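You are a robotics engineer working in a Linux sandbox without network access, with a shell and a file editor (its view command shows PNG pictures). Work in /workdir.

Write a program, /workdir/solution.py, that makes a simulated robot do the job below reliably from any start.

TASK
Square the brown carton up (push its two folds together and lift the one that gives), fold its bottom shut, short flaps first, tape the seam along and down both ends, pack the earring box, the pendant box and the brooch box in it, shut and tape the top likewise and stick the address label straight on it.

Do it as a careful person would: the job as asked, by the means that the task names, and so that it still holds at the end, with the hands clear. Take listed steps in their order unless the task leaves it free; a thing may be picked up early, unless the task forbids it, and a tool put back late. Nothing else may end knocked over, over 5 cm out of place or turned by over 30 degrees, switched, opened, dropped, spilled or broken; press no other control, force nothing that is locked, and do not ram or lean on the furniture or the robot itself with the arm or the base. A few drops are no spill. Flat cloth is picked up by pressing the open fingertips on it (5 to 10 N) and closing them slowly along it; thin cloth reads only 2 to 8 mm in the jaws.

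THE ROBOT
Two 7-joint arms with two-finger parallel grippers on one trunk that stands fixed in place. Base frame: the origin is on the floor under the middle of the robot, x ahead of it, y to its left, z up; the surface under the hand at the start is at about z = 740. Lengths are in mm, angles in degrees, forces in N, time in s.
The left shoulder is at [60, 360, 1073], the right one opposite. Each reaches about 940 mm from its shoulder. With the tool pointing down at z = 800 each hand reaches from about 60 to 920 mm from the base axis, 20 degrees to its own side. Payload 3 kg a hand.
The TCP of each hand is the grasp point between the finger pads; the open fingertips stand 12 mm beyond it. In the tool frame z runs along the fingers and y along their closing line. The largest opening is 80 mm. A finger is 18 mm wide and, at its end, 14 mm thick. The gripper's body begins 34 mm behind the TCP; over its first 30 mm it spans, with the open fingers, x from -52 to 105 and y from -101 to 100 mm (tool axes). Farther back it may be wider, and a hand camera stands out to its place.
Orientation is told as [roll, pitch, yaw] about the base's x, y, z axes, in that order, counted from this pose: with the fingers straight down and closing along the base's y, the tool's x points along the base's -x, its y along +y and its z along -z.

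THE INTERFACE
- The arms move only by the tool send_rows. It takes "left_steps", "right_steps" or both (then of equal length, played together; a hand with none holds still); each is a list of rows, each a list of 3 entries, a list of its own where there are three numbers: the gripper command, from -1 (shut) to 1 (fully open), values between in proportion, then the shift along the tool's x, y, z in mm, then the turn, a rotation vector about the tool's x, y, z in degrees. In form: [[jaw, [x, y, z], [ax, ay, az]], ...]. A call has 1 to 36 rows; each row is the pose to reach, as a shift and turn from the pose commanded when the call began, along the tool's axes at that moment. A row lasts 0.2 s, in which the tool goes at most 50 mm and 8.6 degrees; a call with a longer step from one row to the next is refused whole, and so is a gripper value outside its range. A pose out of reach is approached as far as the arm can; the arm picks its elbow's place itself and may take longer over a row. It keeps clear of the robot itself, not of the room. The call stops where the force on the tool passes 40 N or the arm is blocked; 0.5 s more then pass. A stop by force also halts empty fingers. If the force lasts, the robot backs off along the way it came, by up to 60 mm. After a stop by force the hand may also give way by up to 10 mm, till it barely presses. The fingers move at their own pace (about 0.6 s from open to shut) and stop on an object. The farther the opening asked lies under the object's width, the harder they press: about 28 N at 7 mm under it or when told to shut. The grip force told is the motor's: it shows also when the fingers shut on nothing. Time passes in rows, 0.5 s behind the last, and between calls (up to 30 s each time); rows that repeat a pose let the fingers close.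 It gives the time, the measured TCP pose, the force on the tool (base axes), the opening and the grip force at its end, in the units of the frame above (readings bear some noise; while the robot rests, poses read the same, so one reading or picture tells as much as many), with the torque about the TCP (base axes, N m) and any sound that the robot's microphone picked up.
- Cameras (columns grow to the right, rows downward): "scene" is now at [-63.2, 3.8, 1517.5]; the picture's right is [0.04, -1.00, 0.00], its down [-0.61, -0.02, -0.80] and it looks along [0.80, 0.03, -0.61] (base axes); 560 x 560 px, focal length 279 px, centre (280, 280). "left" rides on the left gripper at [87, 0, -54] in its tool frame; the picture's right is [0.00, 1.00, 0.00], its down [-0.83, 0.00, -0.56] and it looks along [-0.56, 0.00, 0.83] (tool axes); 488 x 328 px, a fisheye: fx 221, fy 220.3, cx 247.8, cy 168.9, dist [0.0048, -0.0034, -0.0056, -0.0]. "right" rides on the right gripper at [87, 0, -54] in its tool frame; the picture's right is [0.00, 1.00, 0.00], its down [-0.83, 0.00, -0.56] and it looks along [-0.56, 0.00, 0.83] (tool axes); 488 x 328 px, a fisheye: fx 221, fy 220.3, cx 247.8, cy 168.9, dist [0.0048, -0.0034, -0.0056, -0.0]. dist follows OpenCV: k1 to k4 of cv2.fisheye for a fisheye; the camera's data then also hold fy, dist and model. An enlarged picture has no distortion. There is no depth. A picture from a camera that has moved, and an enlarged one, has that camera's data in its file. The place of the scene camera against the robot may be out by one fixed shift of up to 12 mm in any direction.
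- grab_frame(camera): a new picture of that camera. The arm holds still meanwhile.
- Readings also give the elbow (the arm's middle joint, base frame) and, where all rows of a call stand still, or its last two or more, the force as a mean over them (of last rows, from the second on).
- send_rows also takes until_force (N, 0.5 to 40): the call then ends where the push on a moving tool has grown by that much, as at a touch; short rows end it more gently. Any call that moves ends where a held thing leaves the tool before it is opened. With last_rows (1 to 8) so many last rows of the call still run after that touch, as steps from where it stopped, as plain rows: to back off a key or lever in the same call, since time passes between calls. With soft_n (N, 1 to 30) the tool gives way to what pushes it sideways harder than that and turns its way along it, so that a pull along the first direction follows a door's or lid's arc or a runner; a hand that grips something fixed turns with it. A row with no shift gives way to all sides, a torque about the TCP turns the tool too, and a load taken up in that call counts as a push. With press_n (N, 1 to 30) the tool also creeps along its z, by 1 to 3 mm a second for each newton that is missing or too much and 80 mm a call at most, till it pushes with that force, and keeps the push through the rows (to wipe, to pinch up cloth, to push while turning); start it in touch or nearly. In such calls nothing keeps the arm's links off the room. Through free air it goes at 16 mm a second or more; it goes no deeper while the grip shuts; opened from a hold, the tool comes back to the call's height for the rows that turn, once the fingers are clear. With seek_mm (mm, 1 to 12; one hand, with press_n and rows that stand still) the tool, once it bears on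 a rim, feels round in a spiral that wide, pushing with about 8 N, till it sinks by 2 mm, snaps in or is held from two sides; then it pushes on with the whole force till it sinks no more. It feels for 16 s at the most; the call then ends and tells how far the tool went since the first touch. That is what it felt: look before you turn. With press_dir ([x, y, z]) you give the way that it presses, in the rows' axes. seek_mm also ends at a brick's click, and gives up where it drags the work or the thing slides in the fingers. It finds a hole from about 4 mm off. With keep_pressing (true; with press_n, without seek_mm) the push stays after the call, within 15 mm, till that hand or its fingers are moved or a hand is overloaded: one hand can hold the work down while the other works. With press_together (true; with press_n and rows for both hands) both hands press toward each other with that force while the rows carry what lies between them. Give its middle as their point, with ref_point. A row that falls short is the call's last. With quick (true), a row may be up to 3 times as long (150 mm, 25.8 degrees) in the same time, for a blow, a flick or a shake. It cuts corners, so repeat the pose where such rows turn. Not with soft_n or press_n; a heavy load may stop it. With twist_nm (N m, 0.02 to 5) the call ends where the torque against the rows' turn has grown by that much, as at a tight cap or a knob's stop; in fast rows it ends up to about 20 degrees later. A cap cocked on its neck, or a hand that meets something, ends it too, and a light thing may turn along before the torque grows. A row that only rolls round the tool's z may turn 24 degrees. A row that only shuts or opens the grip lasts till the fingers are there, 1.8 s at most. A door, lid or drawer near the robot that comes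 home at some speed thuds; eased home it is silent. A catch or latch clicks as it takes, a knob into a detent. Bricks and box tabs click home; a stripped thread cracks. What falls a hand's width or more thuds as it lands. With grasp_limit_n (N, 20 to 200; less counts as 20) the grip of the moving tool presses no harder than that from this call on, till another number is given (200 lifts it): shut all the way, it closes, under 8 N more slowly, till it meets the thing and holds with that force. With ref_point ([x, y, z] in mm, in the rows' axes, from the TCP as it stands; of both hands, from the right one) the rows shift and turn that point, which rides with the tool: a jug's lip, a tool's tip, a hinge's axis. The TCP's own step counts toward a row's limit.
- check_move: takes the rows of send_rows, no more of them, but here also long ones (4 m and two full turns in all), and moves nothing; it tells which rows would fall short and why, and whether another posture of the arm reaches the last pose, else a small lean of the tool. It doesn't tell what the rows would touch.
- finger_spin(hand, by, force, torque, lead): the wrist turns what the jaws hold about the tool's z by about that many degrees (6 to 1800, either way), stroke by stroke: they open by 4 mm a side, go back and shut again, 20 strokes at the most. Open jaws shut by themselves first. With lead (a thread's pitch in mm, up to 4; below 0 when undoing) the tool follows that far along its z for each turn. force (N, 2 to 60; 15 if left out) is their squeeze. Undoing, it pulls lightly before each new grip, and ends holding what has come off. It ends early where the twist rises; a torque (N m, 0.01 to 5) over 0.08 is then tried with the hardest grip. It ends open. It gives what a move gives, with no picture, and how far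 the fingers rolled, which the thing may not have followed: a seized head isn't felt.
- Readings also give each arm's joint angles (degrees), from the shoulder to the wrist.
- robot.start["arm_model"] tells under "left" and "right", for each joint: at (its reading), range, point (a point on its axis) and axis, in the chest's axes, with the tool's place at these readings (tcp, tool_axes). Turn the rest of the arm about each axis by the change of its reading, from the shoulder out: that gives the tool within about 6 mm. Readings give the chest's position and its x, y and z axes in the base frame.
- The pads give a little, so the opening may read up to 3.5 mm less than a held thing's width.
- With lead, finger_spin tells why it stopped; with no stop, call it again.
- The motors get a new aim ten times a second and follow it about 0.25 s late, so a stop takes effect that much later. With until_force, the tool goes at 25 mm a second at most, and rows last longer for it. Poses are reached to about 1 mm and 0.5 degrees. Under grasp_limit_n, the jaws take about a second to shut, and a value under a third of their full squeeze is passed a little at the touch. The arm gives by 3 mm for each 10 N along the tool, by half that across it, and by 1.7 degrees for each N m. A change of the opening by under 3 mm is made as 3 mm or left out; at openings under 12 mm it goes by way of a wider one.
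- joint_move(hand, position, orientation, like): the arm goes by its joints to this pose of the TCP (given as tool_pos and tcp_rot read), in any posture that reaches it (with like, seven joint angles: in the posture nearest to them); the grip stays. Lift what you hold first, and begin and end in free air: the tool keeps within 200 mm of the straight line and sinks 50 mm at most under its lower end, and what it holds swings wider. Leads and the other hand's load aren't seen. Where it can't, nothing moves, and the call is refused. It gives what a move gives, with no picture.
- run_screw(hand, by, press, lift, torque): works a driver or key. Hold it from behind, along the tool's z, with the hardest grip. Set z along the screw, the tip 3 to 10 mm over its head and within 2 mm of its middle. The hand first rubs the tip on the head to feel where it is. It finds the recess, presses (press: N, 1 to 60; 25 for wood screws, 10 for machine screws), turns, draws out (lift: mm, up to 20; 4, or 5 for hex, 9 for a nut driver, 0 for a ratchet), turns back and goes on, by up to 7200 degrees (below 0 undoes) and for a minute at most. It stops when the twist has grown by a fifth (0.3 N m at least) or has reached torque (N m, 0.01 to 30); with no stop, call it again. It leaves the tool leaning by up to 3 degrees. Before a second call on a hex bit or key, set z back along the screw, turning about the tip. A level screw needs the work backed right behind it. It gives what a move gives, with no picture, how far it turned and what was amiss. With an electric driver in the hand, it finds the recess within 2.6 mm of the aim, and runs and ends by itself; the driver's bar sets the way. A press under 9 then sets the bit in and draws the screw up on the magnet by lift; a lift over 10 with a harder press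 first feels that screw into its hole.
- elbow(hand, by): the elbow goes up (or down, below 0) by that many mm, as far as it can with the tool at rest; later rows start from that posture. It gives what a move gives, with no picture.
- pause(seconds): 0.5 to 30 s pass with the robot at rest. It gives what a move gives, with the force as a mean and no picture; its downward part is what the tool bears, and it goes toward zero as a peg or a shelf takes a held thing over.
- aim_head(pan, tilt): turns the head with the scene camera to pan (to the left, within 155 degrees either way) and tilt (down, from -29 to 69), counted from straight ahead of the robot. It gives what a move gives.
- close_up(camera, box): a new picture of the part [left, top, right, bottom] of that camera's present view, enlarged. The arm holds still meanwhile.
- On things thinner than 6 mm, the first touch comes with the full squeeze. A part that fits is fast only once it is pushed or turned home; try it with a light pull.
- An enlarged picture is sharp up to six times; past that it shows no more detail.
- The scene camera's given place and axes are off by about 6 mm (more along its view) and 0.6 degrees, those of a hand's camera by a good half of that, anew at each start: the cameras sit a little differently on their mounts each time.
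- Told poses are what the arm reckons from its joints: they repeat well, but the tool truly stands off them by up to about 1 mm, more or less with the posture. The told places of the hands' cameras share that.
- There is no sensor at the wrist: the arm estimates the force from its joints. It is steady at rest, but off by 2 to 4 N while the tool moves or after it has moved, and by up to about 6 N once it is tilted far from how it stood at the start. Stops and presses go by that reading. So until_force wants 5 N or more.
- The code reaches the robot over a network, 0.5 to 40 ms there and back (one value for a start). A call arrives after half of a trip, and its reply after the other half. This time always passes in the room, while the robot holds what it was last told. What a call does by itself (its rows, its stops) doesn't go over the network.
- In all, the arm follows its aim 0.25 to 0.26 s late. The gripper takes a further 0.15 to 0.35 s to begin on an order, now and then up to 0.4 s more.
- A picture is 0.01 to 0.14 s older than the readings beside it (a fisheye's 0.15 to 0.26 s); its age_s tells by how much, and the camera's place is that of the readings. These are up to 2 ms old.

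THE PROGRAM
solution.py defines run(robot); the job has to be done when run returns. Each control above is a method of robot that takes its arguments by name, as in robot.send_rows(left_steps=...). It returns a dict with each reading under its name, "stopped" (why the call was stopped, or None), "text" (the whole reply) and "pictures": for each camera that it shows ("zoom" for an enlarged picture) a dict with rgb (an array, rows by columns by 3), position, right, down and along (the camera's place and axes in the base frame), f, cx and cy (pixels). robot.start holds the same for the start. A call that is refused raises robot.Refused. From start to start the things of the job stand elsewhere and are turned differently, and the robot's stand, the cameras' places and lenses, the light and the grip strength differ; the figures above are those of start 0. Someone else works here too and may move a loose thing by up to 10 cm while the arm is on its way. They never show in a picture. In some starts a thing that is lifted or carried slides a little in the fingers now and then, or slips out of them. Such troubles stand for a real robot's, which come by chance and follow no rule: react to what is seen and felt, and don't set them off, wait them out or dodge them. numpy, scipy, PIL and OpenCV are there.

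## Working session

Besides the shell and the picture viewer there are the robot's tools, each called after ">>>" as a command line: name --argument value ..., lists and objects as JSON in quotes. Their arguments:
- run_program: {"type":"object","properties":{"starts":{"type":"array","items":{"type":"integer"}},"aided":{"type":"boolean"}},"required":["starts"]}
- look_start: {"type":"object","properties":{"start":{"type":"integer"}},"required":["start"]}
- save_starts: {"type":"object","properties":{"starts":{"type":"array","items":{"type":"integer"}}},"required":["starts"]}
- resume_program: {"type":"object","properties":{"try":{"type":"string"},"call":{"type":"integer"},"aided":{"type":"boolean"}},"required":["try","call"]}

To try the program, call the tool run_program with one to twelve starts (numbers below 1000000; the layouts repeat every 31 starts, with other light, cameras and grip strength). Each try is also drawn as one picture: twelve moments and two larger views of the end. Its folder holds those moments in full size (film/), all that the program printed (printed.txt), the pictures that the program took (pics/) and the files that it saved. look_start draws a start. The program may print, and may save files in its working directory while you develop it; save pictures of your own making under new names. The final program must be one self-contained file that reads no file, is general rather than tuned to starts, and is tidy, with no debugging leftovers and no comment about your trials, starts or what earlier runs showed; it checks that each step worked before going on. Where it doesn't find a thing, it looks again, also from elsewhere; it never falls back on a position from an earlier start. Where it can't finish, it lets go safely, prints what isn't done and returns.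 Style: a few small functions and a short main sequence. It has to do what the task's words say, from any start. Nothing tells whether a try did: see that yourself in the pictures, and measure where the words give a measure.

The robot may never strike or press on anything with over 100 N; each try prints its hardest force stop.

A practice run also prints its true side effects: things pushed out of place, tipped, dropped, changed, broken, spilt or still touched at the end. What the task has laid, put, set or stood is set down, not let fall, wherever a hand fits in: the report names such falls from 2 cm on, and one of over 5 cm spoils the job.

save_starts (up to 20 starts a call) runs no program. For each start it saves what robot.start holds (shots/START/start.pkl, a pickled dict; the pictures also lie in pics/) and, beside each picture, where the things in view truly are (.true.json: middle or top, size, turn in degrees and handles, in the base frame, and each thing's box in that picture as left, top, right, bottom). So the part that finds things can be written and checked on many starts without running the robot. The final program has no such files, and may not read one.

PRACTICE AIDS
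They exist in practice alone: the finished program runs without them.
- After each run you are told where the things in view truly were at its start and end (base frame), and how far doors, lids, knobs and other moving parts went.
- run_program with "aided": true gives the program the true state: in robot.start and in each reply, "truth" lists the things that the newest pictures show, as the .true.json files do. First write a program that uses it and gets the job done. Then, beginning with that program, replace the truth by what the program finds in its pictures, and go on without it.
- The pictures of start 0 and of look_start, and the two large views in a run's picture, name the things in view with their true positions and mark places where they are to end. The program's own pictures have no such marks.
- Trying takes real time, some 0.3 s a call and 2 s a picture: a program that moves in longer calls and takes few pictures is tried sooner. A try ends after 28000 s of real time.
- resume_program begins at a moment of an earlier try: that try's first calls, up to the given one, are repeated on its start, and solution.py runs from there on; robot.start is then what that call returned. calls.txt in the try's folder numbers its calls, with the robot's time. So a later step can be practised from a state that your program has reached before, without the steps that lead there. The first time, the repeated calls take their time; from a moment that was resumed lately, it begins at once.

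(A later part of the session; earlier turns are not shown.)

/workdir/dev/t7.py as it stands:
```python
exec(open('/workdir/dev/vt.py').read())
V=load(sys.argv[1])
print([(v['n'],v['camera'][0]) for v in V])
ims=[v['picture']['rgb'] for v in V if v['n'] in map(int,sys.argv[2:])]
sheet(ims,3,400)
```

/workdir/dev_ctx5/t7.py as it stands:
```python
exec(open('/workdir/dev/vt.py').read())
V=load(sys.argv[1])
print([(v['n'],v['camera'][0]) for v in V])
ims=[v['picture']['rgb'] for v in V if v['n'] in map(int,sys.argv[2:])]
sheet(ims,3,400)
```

```bash
cd /workdir && python3 brief.py runs/059_start40 runs/059_start49 | sed 's/ add:[^ ]*//' | cut -c1-250
```

```text
##### runs/059_start40
#0 look_round 16:09:10
 calibrated True 0.91 
 table Table(front=534, left=310) [624. -176.8 740. ]
#30 bring_near
 plan ('pull_box', 'pendant box', ('left', 2, 10, 0), array([594.5, 168.3, 129.6]))
 plan ('pull_box', 'pendant box', ('left', 2, 10, 0), array([596.2, 239.6, 122.8]))
 plan ('carry_box', 'pendant box', ('left', 0, 0, 6.0), array([594., 260., 180.]))
 plan ('carry_box', 'brooch box', ('right', 1, 45, 0.375), array([614., 170., 270.]))
#84 park:3 lF[1 1 2]w80 rF[2 0 -3]w78 Lw=2 bro:739,-160,742/-114/0 ear:632,47,755/-144/0 pen:595,261,754/-90/0 bro:614,170,756/90/0 STOP stopped in row 6 (left hand): the force on the tool passed its limit at 40 N (the readings are from a
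TROUBLE a move was stopped: stopped in row 6 (left hand): the force on the tool passed its limit at 40 N (the readings are from after the stop); the commanded pose is now the measured one lF[1 1 2]w80 rF[2 0 -3]w78 Lw=2 bro:739,-160,742/-114/0 ear:63
 plan ('carry_box', 'earring box', ('left', 0, 45, 0.375), array([784., 70., 45.]))
 plan None
#115 open_up
 plan None
#125 square_up #145 stand
 plan None
#155 shut_short_flaps #163 turn_seam_ahead #171 shut_long_flaps #178 tape
#205 tape_seam:21 HEARD snap
 tape 60
#216 turn_upright
 plan ('pull_box', 'earring box', ('right', 1, 35, 0), array([713.1, 72.1, 45.7]))
 plan ('carry_box', 'earring box', ('left', 0, 25, 2.875), array([794., 50., 45.]))
 plan None
#259 open_wide #266 earring
 plan ('pull_box', 'earring box', ('right', 1, 35, 0), array([763.7, 68.4, 45. ]))
 see #276 s standing [628 -226 4 -43 -2 -47 2] 0.23,0.73 err [1.6 0.5 0.4]
 plan None
 plan None
TROUBLE the earring box cannot be got at lF[1 1 -2]w78 rF[1 1 1]w80 Bt=-46 Ft=-46 Lw=87 bro:630,-253,792/175/90 ear:765,67,755/-133/0 pen:595,261,754/-90/0 bro:614,170,756/90/0 red:803,-551,769/-4/0
 plan None
 plan None
TROUBLE the earring box cannot be got at lF[0 0 -2]w78 rF[1 1 1]w80 Bt=-46 Ft=-46 Lw=87 bro:636,-100,792/-5/90 ear:765,67,755/-133/0 pen:595,261,754/-90/0 bro:614,170,756/90/0 red:803,-551,769/-4/0
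 plan None
 plan None
TROUBLE the earring box cannot be got at lF[-1 1 -2]w78 rF[1 0 1]w80 Bt=-46 Ft=-46 Lw=87 bro:630,-254,792/175/90 ear:765,67,755/-133/0 pen:595,261,754/-90/0 bro:614,170,756/90/0 red:803,-551,769/-4/0
 plan None
 plan None
TROUBLE the earring box cannot be got at lF[2 1 0]w78 rF[2 0 1]w80 Bt=-46 Ft=-46 Lw=87 bro:635,-100,792/-5/90 ear:765,67,755/-133/0 pen:595,261,754/-90/0 bro:614,170,756/90/0 red:803,-551,769/-4/0
 plan None
 plan None
TROUBLE the earring box cannot be got at lF[1 0 -1]w80 rF[1 1 0]w80 Bt=-45 Ft=-46 Lw=87 bro:629,-253,792/175/90 ear:765,67,755/-133/0 pen:595,261,754/-90/0 bro:614,170,756/90/0 red:803,-551,769/-4/0
TROUBLE the earring box cannot be got at lF[1 0 -2]w80 rF[1 1 1]w80 Bt=-45 Ft=-46 Lw=87 bro:629,-253,792/175/90 ear:765,67,755/-133/0 pen:595,261,754/-90/0 bro:614,170,756/90/0 red:803,-551,769/-4/0
end 16:24:59 16:24:59
Stopped because the earring box cannot be got at. Not done: pack the boxes, fold the top shut, tape the top, stick the label on

##### runs/059_start49
#0 look_round 16:09:12
 calibrated True 0.90 
 table Table(front=535, left=211) [625. -176. 740.]
#30 bring_near
 plan ('carry_box', 'pendant box', ('left', 0, 0, 6.0), array([595., 161., 0.]))
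 plan ('carry_box', 'brooch box', ('left', 0, 0, 6.0), array([685., 161., 0.]))
 plan ('carry_box', 'earring box', ('left', 0, 0, 6.0), array([765., 161., 0.]))
 plan None
#83 open_up
 plan None
#93 square_up
#96 break_creases:18 lF[0 8 -1]w80 rF[-1 -5 1]w37 Lw=62 bro:638,-167,748/-95/3 ear:766,161,755/-180/0 pen:597,161,754/90/0 bro:686,162,756/-1/0 STOP stopped in row 22 (left hand): the force on the tool passed its limit at 40 N (the reading
TROUBLE a move was stopped: stopped in row 22 (left hand): the force on the tool passed its limit at 40 N (the readings are from after the stop); the commanded pose is now the measured one lF[0 8 -1]w80 rF[-1 -5 1]w37 Lw=62 bro:638,-167,748/-95/3 ear
#109 break_creases:18 lF[-1 8 0]w80 rF[-2 -6 1]w37 Lw=58 bro:643,-115,749/-94/4 ear:766,161,755/-180/0 pen:597,161,754/90/0 bro:686,162,756/-1/0 STOP stopped in row 22 (left hand): the force on the tool passed its limit at 40 N (the readin
TROUBLE a move was stopped: stopped in row 22 (left hand): the force on the tool passed its limit at 40 N (the readings are from after the stop); the commanded pose is now the measured one lF[-1 8 0]w80 rF[-2 -6 1]w37 Lw=58 bro:643,-115,749/-94/4 ear
#121 break_creases:18 lF[-1 5 1]w80 rF[-1 -2 0]w36 Lw=63 bro:648,-65,746/-94/2 ear:766,161,755/-180/0 pen:597,161,754/90/0 bro:688,166,756/-2/0 STOP stopped in row 23 (left hand): the force on the tool passed its limit at 40 N (the reading
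TROUBLE a move was stopped: stopped in row 23 (left hand): the force on the tool passed its limit at 40 N (the readings are from after the stop); the commanded pose is now the measured one lF[-1 5 1]w80 rF[-1 -2 0]w36 Lw=63 bro:648,-65,746/-94/2 ear:
#134 break_creases:18 lF[0 4 4]w80 rF[-1 -3 0]w36 Lw=41 bro:654,-4,757/-93/8 ear:766,161,755/-180/0 pen:597,161,754/90/0 bro:688,167,756/-2/0 STOP stopped in row 19 (left hand): the force on the tool passed its limit at 44 N (the readings 
TROUBLE a move was stopped: stopped in row 19 (left hand): the force on the tool passed its limit at 44 N (the readings are from after the stop); the commanded pose is now the measured one lF[0 4 4]w80 rF[-1 -3 0]w36 Lw=41 bro:654,-4,757/-93/8 ear:76
#144 break_creases:17 lF[-1 3 4]w80 rF[0 0 -1]w36 Lw=23 bro:653,3,742/-93/0 ear:766,161,755/-180/0 pen:596,160,754/90/0 bro:692,176,756/4/0 STOP stopped in row 6 (left hand): the force on the tool passed its limit at 45 N (the readings are
TROUBLE a move was stopped: stopped in row 6 (left hand): the force on the tool passed its limit at 45 N (the readings are from after the stop); the commanded pose is now the measured one lF[-1 3 4]w80 rF[0 0 -1]w36 Lw=23 bro:653,3,742/-93/0 ear:766,
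TROUBLE a move was stopped: stopped in row 6 (left hand): the force on the tool passed its limit at 45 N (the readings are from after the stop); the commanded pose is now the measured one lF[0 1 -2]w80 rF[0 1 -1]w78 Lw=23 bro:653,3,742/-93/0 ear:766,
end 16:13:52 16:13:52
Stopped because a move was stopped: stopped in row 6 (left hand): the force on the tool passed its limit at 45 N (the readings are from after the stop); the commanded pose is now the measured one. Not done: square the carton up, fold the bottom shut,
```

```bash
cd /workdir && grep -n "" runs/059_start49/log.txt | sed -n '/drag_flat/,/#100/p' | sed 's/ ear:.*0\/0 / /; s/ ear:.*//; s/  */ /g' | cut -c1-200; grep -A12 "== #125" runs/059_start40/log.txt | sed 's/ ear:.*//; s/  */ /g'; grep "drag_flat" runs/059_start40/log.txt | sed 's/ ear:.*//; s/  */ /g'; grep gun runs/059_start54/log.txt | head -3 | cut -c1-150; python3 dev/t7.py runs/059_start49 93 97 103
```

```text
73:#78 drag_flat:5 lF[1 0 0]w77 rF[-2 2 0]w60 Lw=2 bro:730,-295,742/-95/0 bro:686,162,756/-1/0 add:856,11,815/-83/0 
74:#79 drag_flat:6 lF[1 0 0]w77 rF[-4 1 10]w60 Lw=2 bro:730,-295,742/-95/0 bro:686,162,756/-1/0 add:856,11,815/-83/0 
75:#80 drag_flat:7 lF[1 0 -1]w77 rF[-3 -6 13]w60 Lw=2 bro:635,-181,742/-95/0 bro:686,162,756/-1/0 add:856,11,815/-83/0 
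76:#81 drag_flat:8 lF[1 0 -1]w77 rF[0 -1 -1]w60 Lw=2 bro:635,-181,742/-95/0 bro:686,162,756/-1/0 add:856,11,815/-83/0 
77:#82 park:3 lF[0 2 -2]w77 rF[0 1 0]w79 bro:635,-181,742/-95/0 
78: see #83 s lying [ 636 -180 -95 2] 0.90 err [1.2 0.9 0.1]
79:== #83 open_up t=176 16:11:43
80: see #84 s earring box [766 162 1] 0.85,0.85,0.85,0.47,0.57 err [-0.2 0.7 0.8]
81: see #84 s pendant box [597 161 0] 0.93,0.93,0.71,0.92,0.50,0.93 err [-0.3 0.2 -0. ]
82: see #84 s brooch box [686 162 0] 0.95,0.95,0.37,0.55,0.95,0.47 err [0.4 0.3 0.7]
83: plan None
84:#85 raise_fold:12 lF[0 1 -2]w77 rF[-1 -1 2]w79 Lw=2 bro:635,-181,742/-95/0 bro:686,162,756/-1/0 add:856,11,815/-83/0 
85:#86 raise_fold:13 lF[0 1 -1]w77 rF[0 -1 1]w79 Lw=2 bro:635,-181,742/-95/0 bro:686,162,756/-1/0 add:856,11,815/-83/0 
86:#87 raise_fold:14 lF[-1 27 6]w78 rF[-2 -29 2]w79 Lw=2 bro:636,-180,742/-95/0 bro:686,162,756/-1/0 add:856,11,815/-83/0 
87:#89 raise_fold:15 lF[3 5 5]w80 rF[1 -5 -1]w79 Lw=78 bro:635,-181,747/-95/2 bro:686,162,756/-1/0 add:856,11,815/-83/0 
88:#90 raise_fold:16 lF[1 1 6]w80 rF[0 0 -1]w79 Lw=24 bro:635,-182,746/-95/2 bro:686,162,756/-1/0 add:856,11,815/-83/0 
89:#91 raise_fold:17 lF[1 1 -3]w80 rF[-2 0 -1]w79 Lw=25 bro:635,-182,742/-95/0 bro:686,162,756/-1/0 add:856,11,815/-83/0 
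90:#92 park:3 lF[0 1 -1]w80 rF[-1 1 0]w79 Lw=25 bro:635,-182,742/-95/0 
91: see #93 s lying [ 637 -181 -95 25] 0.79 err [1.6 0.6 0.1]
92:== #93 square_up t=207 16:12:13
93:#94 break_creases:16 lF[0 0 -1]w80 rF[-1 1 -1]w36 Lw=25 bro:635,-182,742/-95/0 bro:686,162,756/-1/0 add:856,11,815/-83/0 
94:#95 break_creases:17 lF[0 2 -1]w80 rF[-1 0 0]w36 Lw=24 bro:635,-181,742/-95/0 bro:686,162,756/-1/0 add:856,11,815/-83/0 
95:#96 break_creases:18 lF[0 8 -1]w80 rF[-1 -5 1]w37 Lw=62 bro:638,-167,748/-95/3 bro:686,162,756/-1/0 add:856,11,815/-83/0 STOP stopped in row 22 (left hand): the force on the tool passed its limit a
96:TROUBLE a move was stopped: stopped in row 22 (left hand): the force on the tool passed its limit at 40 N (the readings are from after the stop); the commanded pose is now the measured one lF[0 8 -
97:#99 grip:5 lF[0 3 -2]w80 rF[0 0 0]w36 Lw=64 bro:638,-168,746/-95/2 bro:686,162,756/-1/0 add:856,11,815/-83/0 
98:#100 let_go:6 lF[1 3 -3]w80 rF[0 1 0]w36 Lw=42 bro:640,-137,756/-95/7 bro:686,162,756/-1/0 add:856,11,815/-83/0 
== #125 square_up t=251 16:12:58
#126 break_creases:16 lF[0 0 -2]w80 rF[1 3 1]w36 Lw=25 bro:634,-176,742/-95/0
#127 break_creases:17 lF[0 3 2]w80 rF[2 1 1]w36 Lw=25 bro:634,-175,742/-95/0
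#128 break_creases:18 lF[1 10 0]w80 rF[0 -7 5]w40 Lw=69 bro:637,-165,746/-95/2
#129 break_creases:19 lF[1 7 2]w80 rF[0 -3 6]w37 Lw=82 bro:636,-170,742/-95/0
#130 break_creases:23 lF[1 7 2]w80 rF[-1 -4 15]w37 Lw=82 bro:636,-170,742/-95/0
#131 break_creases:23 lF[2 6 1]w80 rF[-3 -5 22]w37 Lw=81 bro:636,-170,742/-95/0
#132 break_creases:23 lF[2 6 1]w80 rF[-3 -5 23]w37 Lw=81 bro:636,-170,742/-95/0
#133 break_creases:24 lF[1 0 0]w80 rF[-2 -4 23]w37 Lw=81 bro:636,-170,742/-95/0
#134 break_creases:25 lF[0 1 1]w80 rF[-2 -3 23]w38 Lw=81 bro:636,-169,742/-95/0
#135 break_creases:27 lF[0 1 2]w80 rF[-3 -1 24]w40 Lw=90 bro:636,-169,742/-95/0
#136 break_creases:27 lF[0 1 1]w80 rF[1 4 23]w38 Lw=100 bro:636,-169,742/-95/0
#138 break_creases:27 lF[0 2 1]w80 rF[0 8 22]w37 Lw=112 bro:636,-168,742/-95/0
#110 drag_flat:5 lF[2 1 -1]w80 rF[1 1 -2]w59 Lw=2 bro:739,-160,742/-114/0
#111 drag_flat:6 lF[2 1 -1]w80 rF[-1 0 9]w59 Lw=2 bro:740,-160,742/-114/0
#112 drag_flat:7 lF[2 1 -1]w80 rF[0 6 12]w59 Lw=2 bro:634,-177,742/-95/0
#113 drag_flat:8 lF[2 1 -1]w80 rF[1 -1 0]w59 Lw=2 bro:633,-177,742/-95/0
#23 gun:3 lF[0 -1 -1]w80 rF[-1 -1 0]w52  bro:705,-203,742/-77/0 ear:758,-5,755/154/0 pen:696,188,754/-93/0 bro:877,-12,756/0/0 add:838,142,815/-83/0 r
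   see #25 r red tape gun [ 907 -587   -1]  err [-8.2  0.1  1.1]
#26 gun:6 lF[-1 1 0]w80 rF[0 -2 1]w52  bro:705,-203,742/-77/0 ear:758,-5,755/154/0 pen:696,188,754/-93/0 bro:877,-12,756/0/0 add:838,142,815/-83/0 red
[(2, 's'), (5, 'r'), (8, 'r'), (11, 'r'), (15, 'l'), (18, 'l'), (20, 's'), (21, 's'), (22, 's'), (25, 'r'), (28, 'r'), (30, 's'), (31, 's'), (35, 'l'), (45, 's'), (46, 's'), (50, 'l'), (60, 's'), (61, 's'), (65, 'l'), (76, 's'), (77, 's'), (83, 's'), (84, 's'), (93, 's'), (97, 's'), (106, 's'), (110, 's'), (118, 's'), (122, 's'), (131, 's'), (135, 's'), (142, 's'), (145, 's'), (151, 's')]
```

View /workdir/m.png

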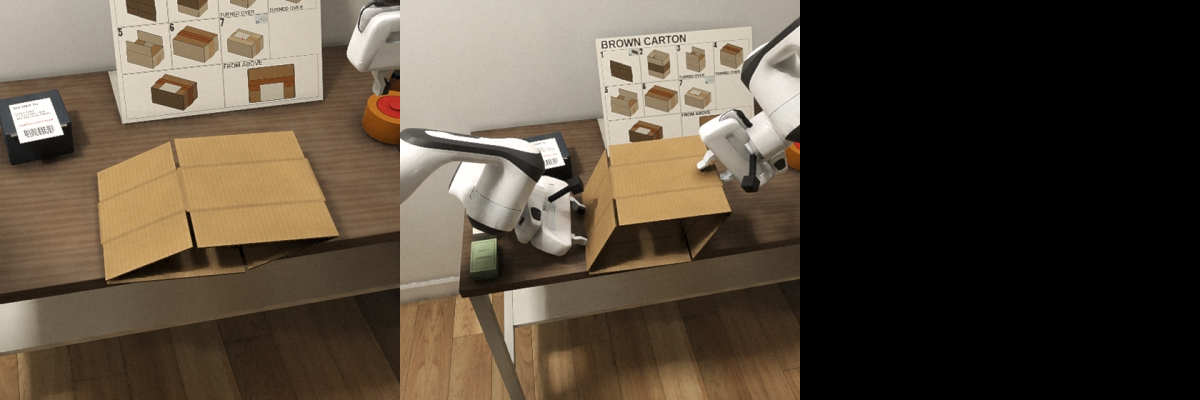

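```bash
cd /workdir && wc -l dev/p*.py dev/aid.py && cat mp.sh final.sh && cat dev/p0_core.py
```

```text
  219 dev/p0_core.py
  445 dev/p1_see.py
  311 dev/p2_do.py
  198 dev/p3_box.py
  195 dev/p4_job.py
   91 dev/aid.py
 1459 total
#!/bin/bash
cd /workdir/dev; cat p0_core.py p1_see.py p2_do.py p3_box.py p4_job.py aid.py "$@" > /workdir/solution.py; python3 -c "exec(open('/workdir/solution.py').read())"
#!/bin/bash
cd /workdir/dev; cat p0_core.py p1_see.py p2_do.py p3_box.py p4_job.py > /workdir/solution.py; python3 -c "exec(open('/workdir/solution.py').read())"
import re
from collections import namedtuple
from contextlib import suppress
from functools import partial
from itertools import islice, product

import cv2
import numpy as np
from scipy.optimize import least_squares
from scipy.spatial.transform import Rotation

LEFT, RIGHT = 'left', 'right'
SIDE = {LEFT: 1, RIGHT: -1}
EX, EY, UP = np.eye(3)
DOWN = np.diag([-1., 1., -1.])      # tool axes at roll, pitch, yaw = 0
EASY_JOINTS = [0, 0, 0, 130, 0, 50, 0]
TABLE = 740.

# The carton, by its inner faces, on which its creases lie.
CARD, HALF_LENGTH, HALF_WIDTH, HALF_HEIGHT, FLAP, SLOT = 3.5, 110., 75., 50.7, 76.4, 2.75
RIM_BOTTOM_UP, RIM_UPRIGHT = 917., 843.3    # height of the upper long creases
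LABEL, FEEDER_TOP = (114, 76, .4), 815.
PACKING_TILT = 23

Box = namedtuple('Box', 'size tint')        # the tint is counted from the table's
BOXES = {'earring box': Box((52, 52, 30), (-.01, -.2)),
         'pendant box': Box((85, 52, 28), (-.29, -.02)),
         'brooch box': Box((56, 45, 32), (-.17, -.13))}

Pose = namedtuple('Pose', 'p R jaw')        # TCP, tool axes, opening in mm
Place = namedtuple('Place', 'O X Y')        # a point and two level axes
Table = namedtuple('Table', 'front left')   # the x and the y of two edges
Grip = namedtuple('Grip', 'hand quarter tilt depth')     # a way to hold a box
Match = namedtuple('Match', 'samples pixels normals weight met lit')


class Failed(Exception):
    """A step did not work and could not be made good."""


class Stopped(Failed):
    """A move or a grip went wrong; the step may be tried again."""


def check(condition, trouble):
    if not condition:
        raise Stopped(trouble)


# ---------------------------------------------------------------- geometry

def vec(*v):
    return np.array(v, float)


def sin(deg):
    return np.sin(np.radians(deg))


def cos(deg):
    return np.cos(np.radians(deg))


def unit(v):
    return np.asarray(v, float) / np.linalg.norm(v)


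def heading(deg):
    return vec(cos(deg), sin(deg), 0)


def bearing(v):
    return np.degrees(np.arctan2(v[1], v[0]))


def wrap(deg, period=360):
    return (deg + period / 2) % period - period / 2


def turn(axis, deg):
    return Rotation.from_rotvec(unit(axis) * deg, degrees=True).as_matrix()


def place(x, y, yaw, z=TABLE):
    return Place(vec(x, y, z), heading(yaw), heading(yaw + 90))


def axes(fingers, camera):
    """Tool axes with the fingers along one way and the camera on the side of the other."""
    z = unit(fingers)
    x = unit(camera - (camera @ z) * z)
    return np.column_stack([x, np.cross(z, x), z])


def leaning(towards, deg):
    """The way of fingers that point down and by deg towards a level direction."""
    return towards * sin(deg) - UP * cos(deg)


def shifted(pose, by):
    return pose._replace(p=pose.p + by)


def swing_and_twist(hand, R):
    """Lean of the tool and bearing of its camera, counted the way round that the wrist can go."""
    axis = np.cross(-UP, R[:, 2])
    swing = axis / (np.linalg.norm(axis) + 1e-9) * np.degrees(np.arccos(np.clip(-R[2, 2], -1, 1)))
    twist = bearing(Rotation.from_rotvec(-swing, degrees=True).apply(R[:, 0]))
    return np.r_[swing, SIDE[hand] * ((SIDE[hand] * twist + 60) % 360 - 60)]


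def between(hand, a, b, k):
    s = swing_and_twist(hand, a.R) * (1 - k) + swing_and_twist(hand, b.R) * k
    R = Rotation.from_rotvec(s[:3], degrees=True).as_matrix() @ axes(-UP, heading(s[3]))
    return Pose(a.p + (b.p - a.p) * k, R, a.jaw + (b.jaw - a.jaw) * k)


# -------------------------------------------------------------------- arms

class Arms:
    """Moves the hands through poses given in the base frame."""

    def __init__(self, robot):
        self.robot = robot
        self.now = dict(robot.start)
        self.aim = {hand: self.measured(hand, self.width(hand)) for hand in SIDE}
        self.holding = dict.fromkeys(SIDE, False)
        self.source = {}        # where a hand took the thing that it carries
        self.heard = ''

    def measured(self, hand, jaw):
        R = Rotation.from_euler('xyz', self.now[hand + '_tcp_rot'], degrees=True).as_matrix() @ DOWN
        return Pose(vec(*self.now[hand + '_tool_pos']), R, jaw)

    def width(self, hand):
        return self.now[hand + '_grip_width']

    def force(self, hand):
        return vec(*self.now[hand + '_contact_force'])

    def rows(self, hand, poses):
        p0, R0, _ = self.aim[hand]
        return [[float(np.clip(jaw / 40 - 1, -1, 1)), (R0.T @ (p - p0)).tolist(),
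                 Rotation.from_matrix(R0.T @ R).as_rotvec(degrees=True).tolist()] for p, R, jaw in poses]

    def sample(self, ways, speed, spin):
        """Cuts the hands' ways into rows that pass their waypoints together."""
        last, paths = dict(self.aim), {hand: [] for hand in ways}
        for i in range(max(map(len, ways.values()))):
            goal = {hand: way[min(i, len(way) - 1)] for hand, way in ways.items()}
            need = max(max(np.linalg.norm(goal[h].p - last[h].p) / speed,
                           np.linalg.norm(swing_and_twist(h, goal[h].R) - swing_and_twist(h, last[h].R)) / spin,
                           abs(goal[h].jaw - last[h].jaw) / 25) for h in ways)
            n = max(1, int(np.ceil(need - 1e-6)))
            for hand in ways:
                paths[hand] += [between(hand, last[hand], goal[hand], k / n) for k in range(1, n + 1)]
            last = goal
        return paths

    def attempt(self, ways, speed=35, spin=6, **options):
        """Takes each hand through its poses (mm and degrees a row); returns why it stopped, or None."""
        ways = {hand: [way] if isinstance(way, Pose) else list(way) for hand, way in ways.items()}
        paths = self.sample(ways, speed, spin)
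        while any(paths.values()):
            part = {hand: path[:36] for hand, path in paths.items()}
            reply = self.robot.send_rows(**{h + '_steps': self.rows(h, p) for h, p in part.items()}, **options)
            self.now.update(reply)
            lines = reply['text'].split('\n')
            self.heard += ' '.join(line for line in lines if 'heard' in line)
            stopped = reply['stopped'] or next((line for line in lines if 'out of reach' in line), None)
            for hand, path in part.items():
                self.aim[hand] = self.measured(hand, path[-1].jaw) if stopped else path[-1]
            done = 36
            if stopped:
                # Card that slides out from between parted fingers was never held: go on.
                parted = re.search(r'row (\d+) \((left|right) hand\): the held thing left', stopped)
                if not parted or self.holding[parted[2]]:
                    return stopped
                done = int(parted[1]) - 1
            paths = {hand: path[done:] for hand, path in paths.items()}
        return None

    def move(self, ways, speed=35, spin=6, **options):
        stopped = self.attempt(ways, speed, spin, **options)
        if stopped:
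            raise Stopped('a move was stopped: ' + stopped)

    def shift(self, hand, by, speed=20):
        self.move({hand: shifted(self.aim[hand], by)}, speed)

    def grip(self, hand, jaw):
        """Sets the opening and returns what it reads then."""
        self.aim[hand] = self.aim[hand]._replace(jaw=jaw)
        self.holding[hand] = False
        self.source.pop(hand, None)
        self.attempt({hand: [self.aim[hand]] * 4})
        self.holding[hand] = self.now[hand + '_gripper_force'] > 3
        return self.width(hand)

    def route(self, hand, goal, height):
        """Up to a height, across, and down to the goal."""
        return [shifted(pose, UP * max(0, height - pose.p[2])) for pose in (self.aim[hand], goal)] + [goal]

    def travel(self, goals, height):
        self.move({hand: self.route(hand, goal, height) for hand, goal in goals.items()})

    def reaches(self, hand, way):
        path = self.sample({hand: way}, 70, 16)[hand]
        path = path[::-int(np.ceil(len(path) / 36))][::-1]
        return 'every row is in reach' in self.robot.check_move(**{hand + '_steps': self.rows(hand, path)})['text']

    def park(self, *hands):
        """Clear of the work and of the head's view of it, with the elbows up."""
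        goals = {hand: Pose(vec(540, SIDE[hand] * 400 - 90, 1040), DOWN, 80) for hand in hands or SIDE}
        self.travel(goals, 1000)
        for hand, goal in goals.items():
            if np.abs(np.subtract(self.now[hand + '_joint angles'], EASY_JOINTS)).max() > 45:
                self.now.update(self.robot.joint_move(hand=hand, position=goal.p.tolist(),
                                                      orientation=[0, 0, 0], like=EASY_JOINTS))
```

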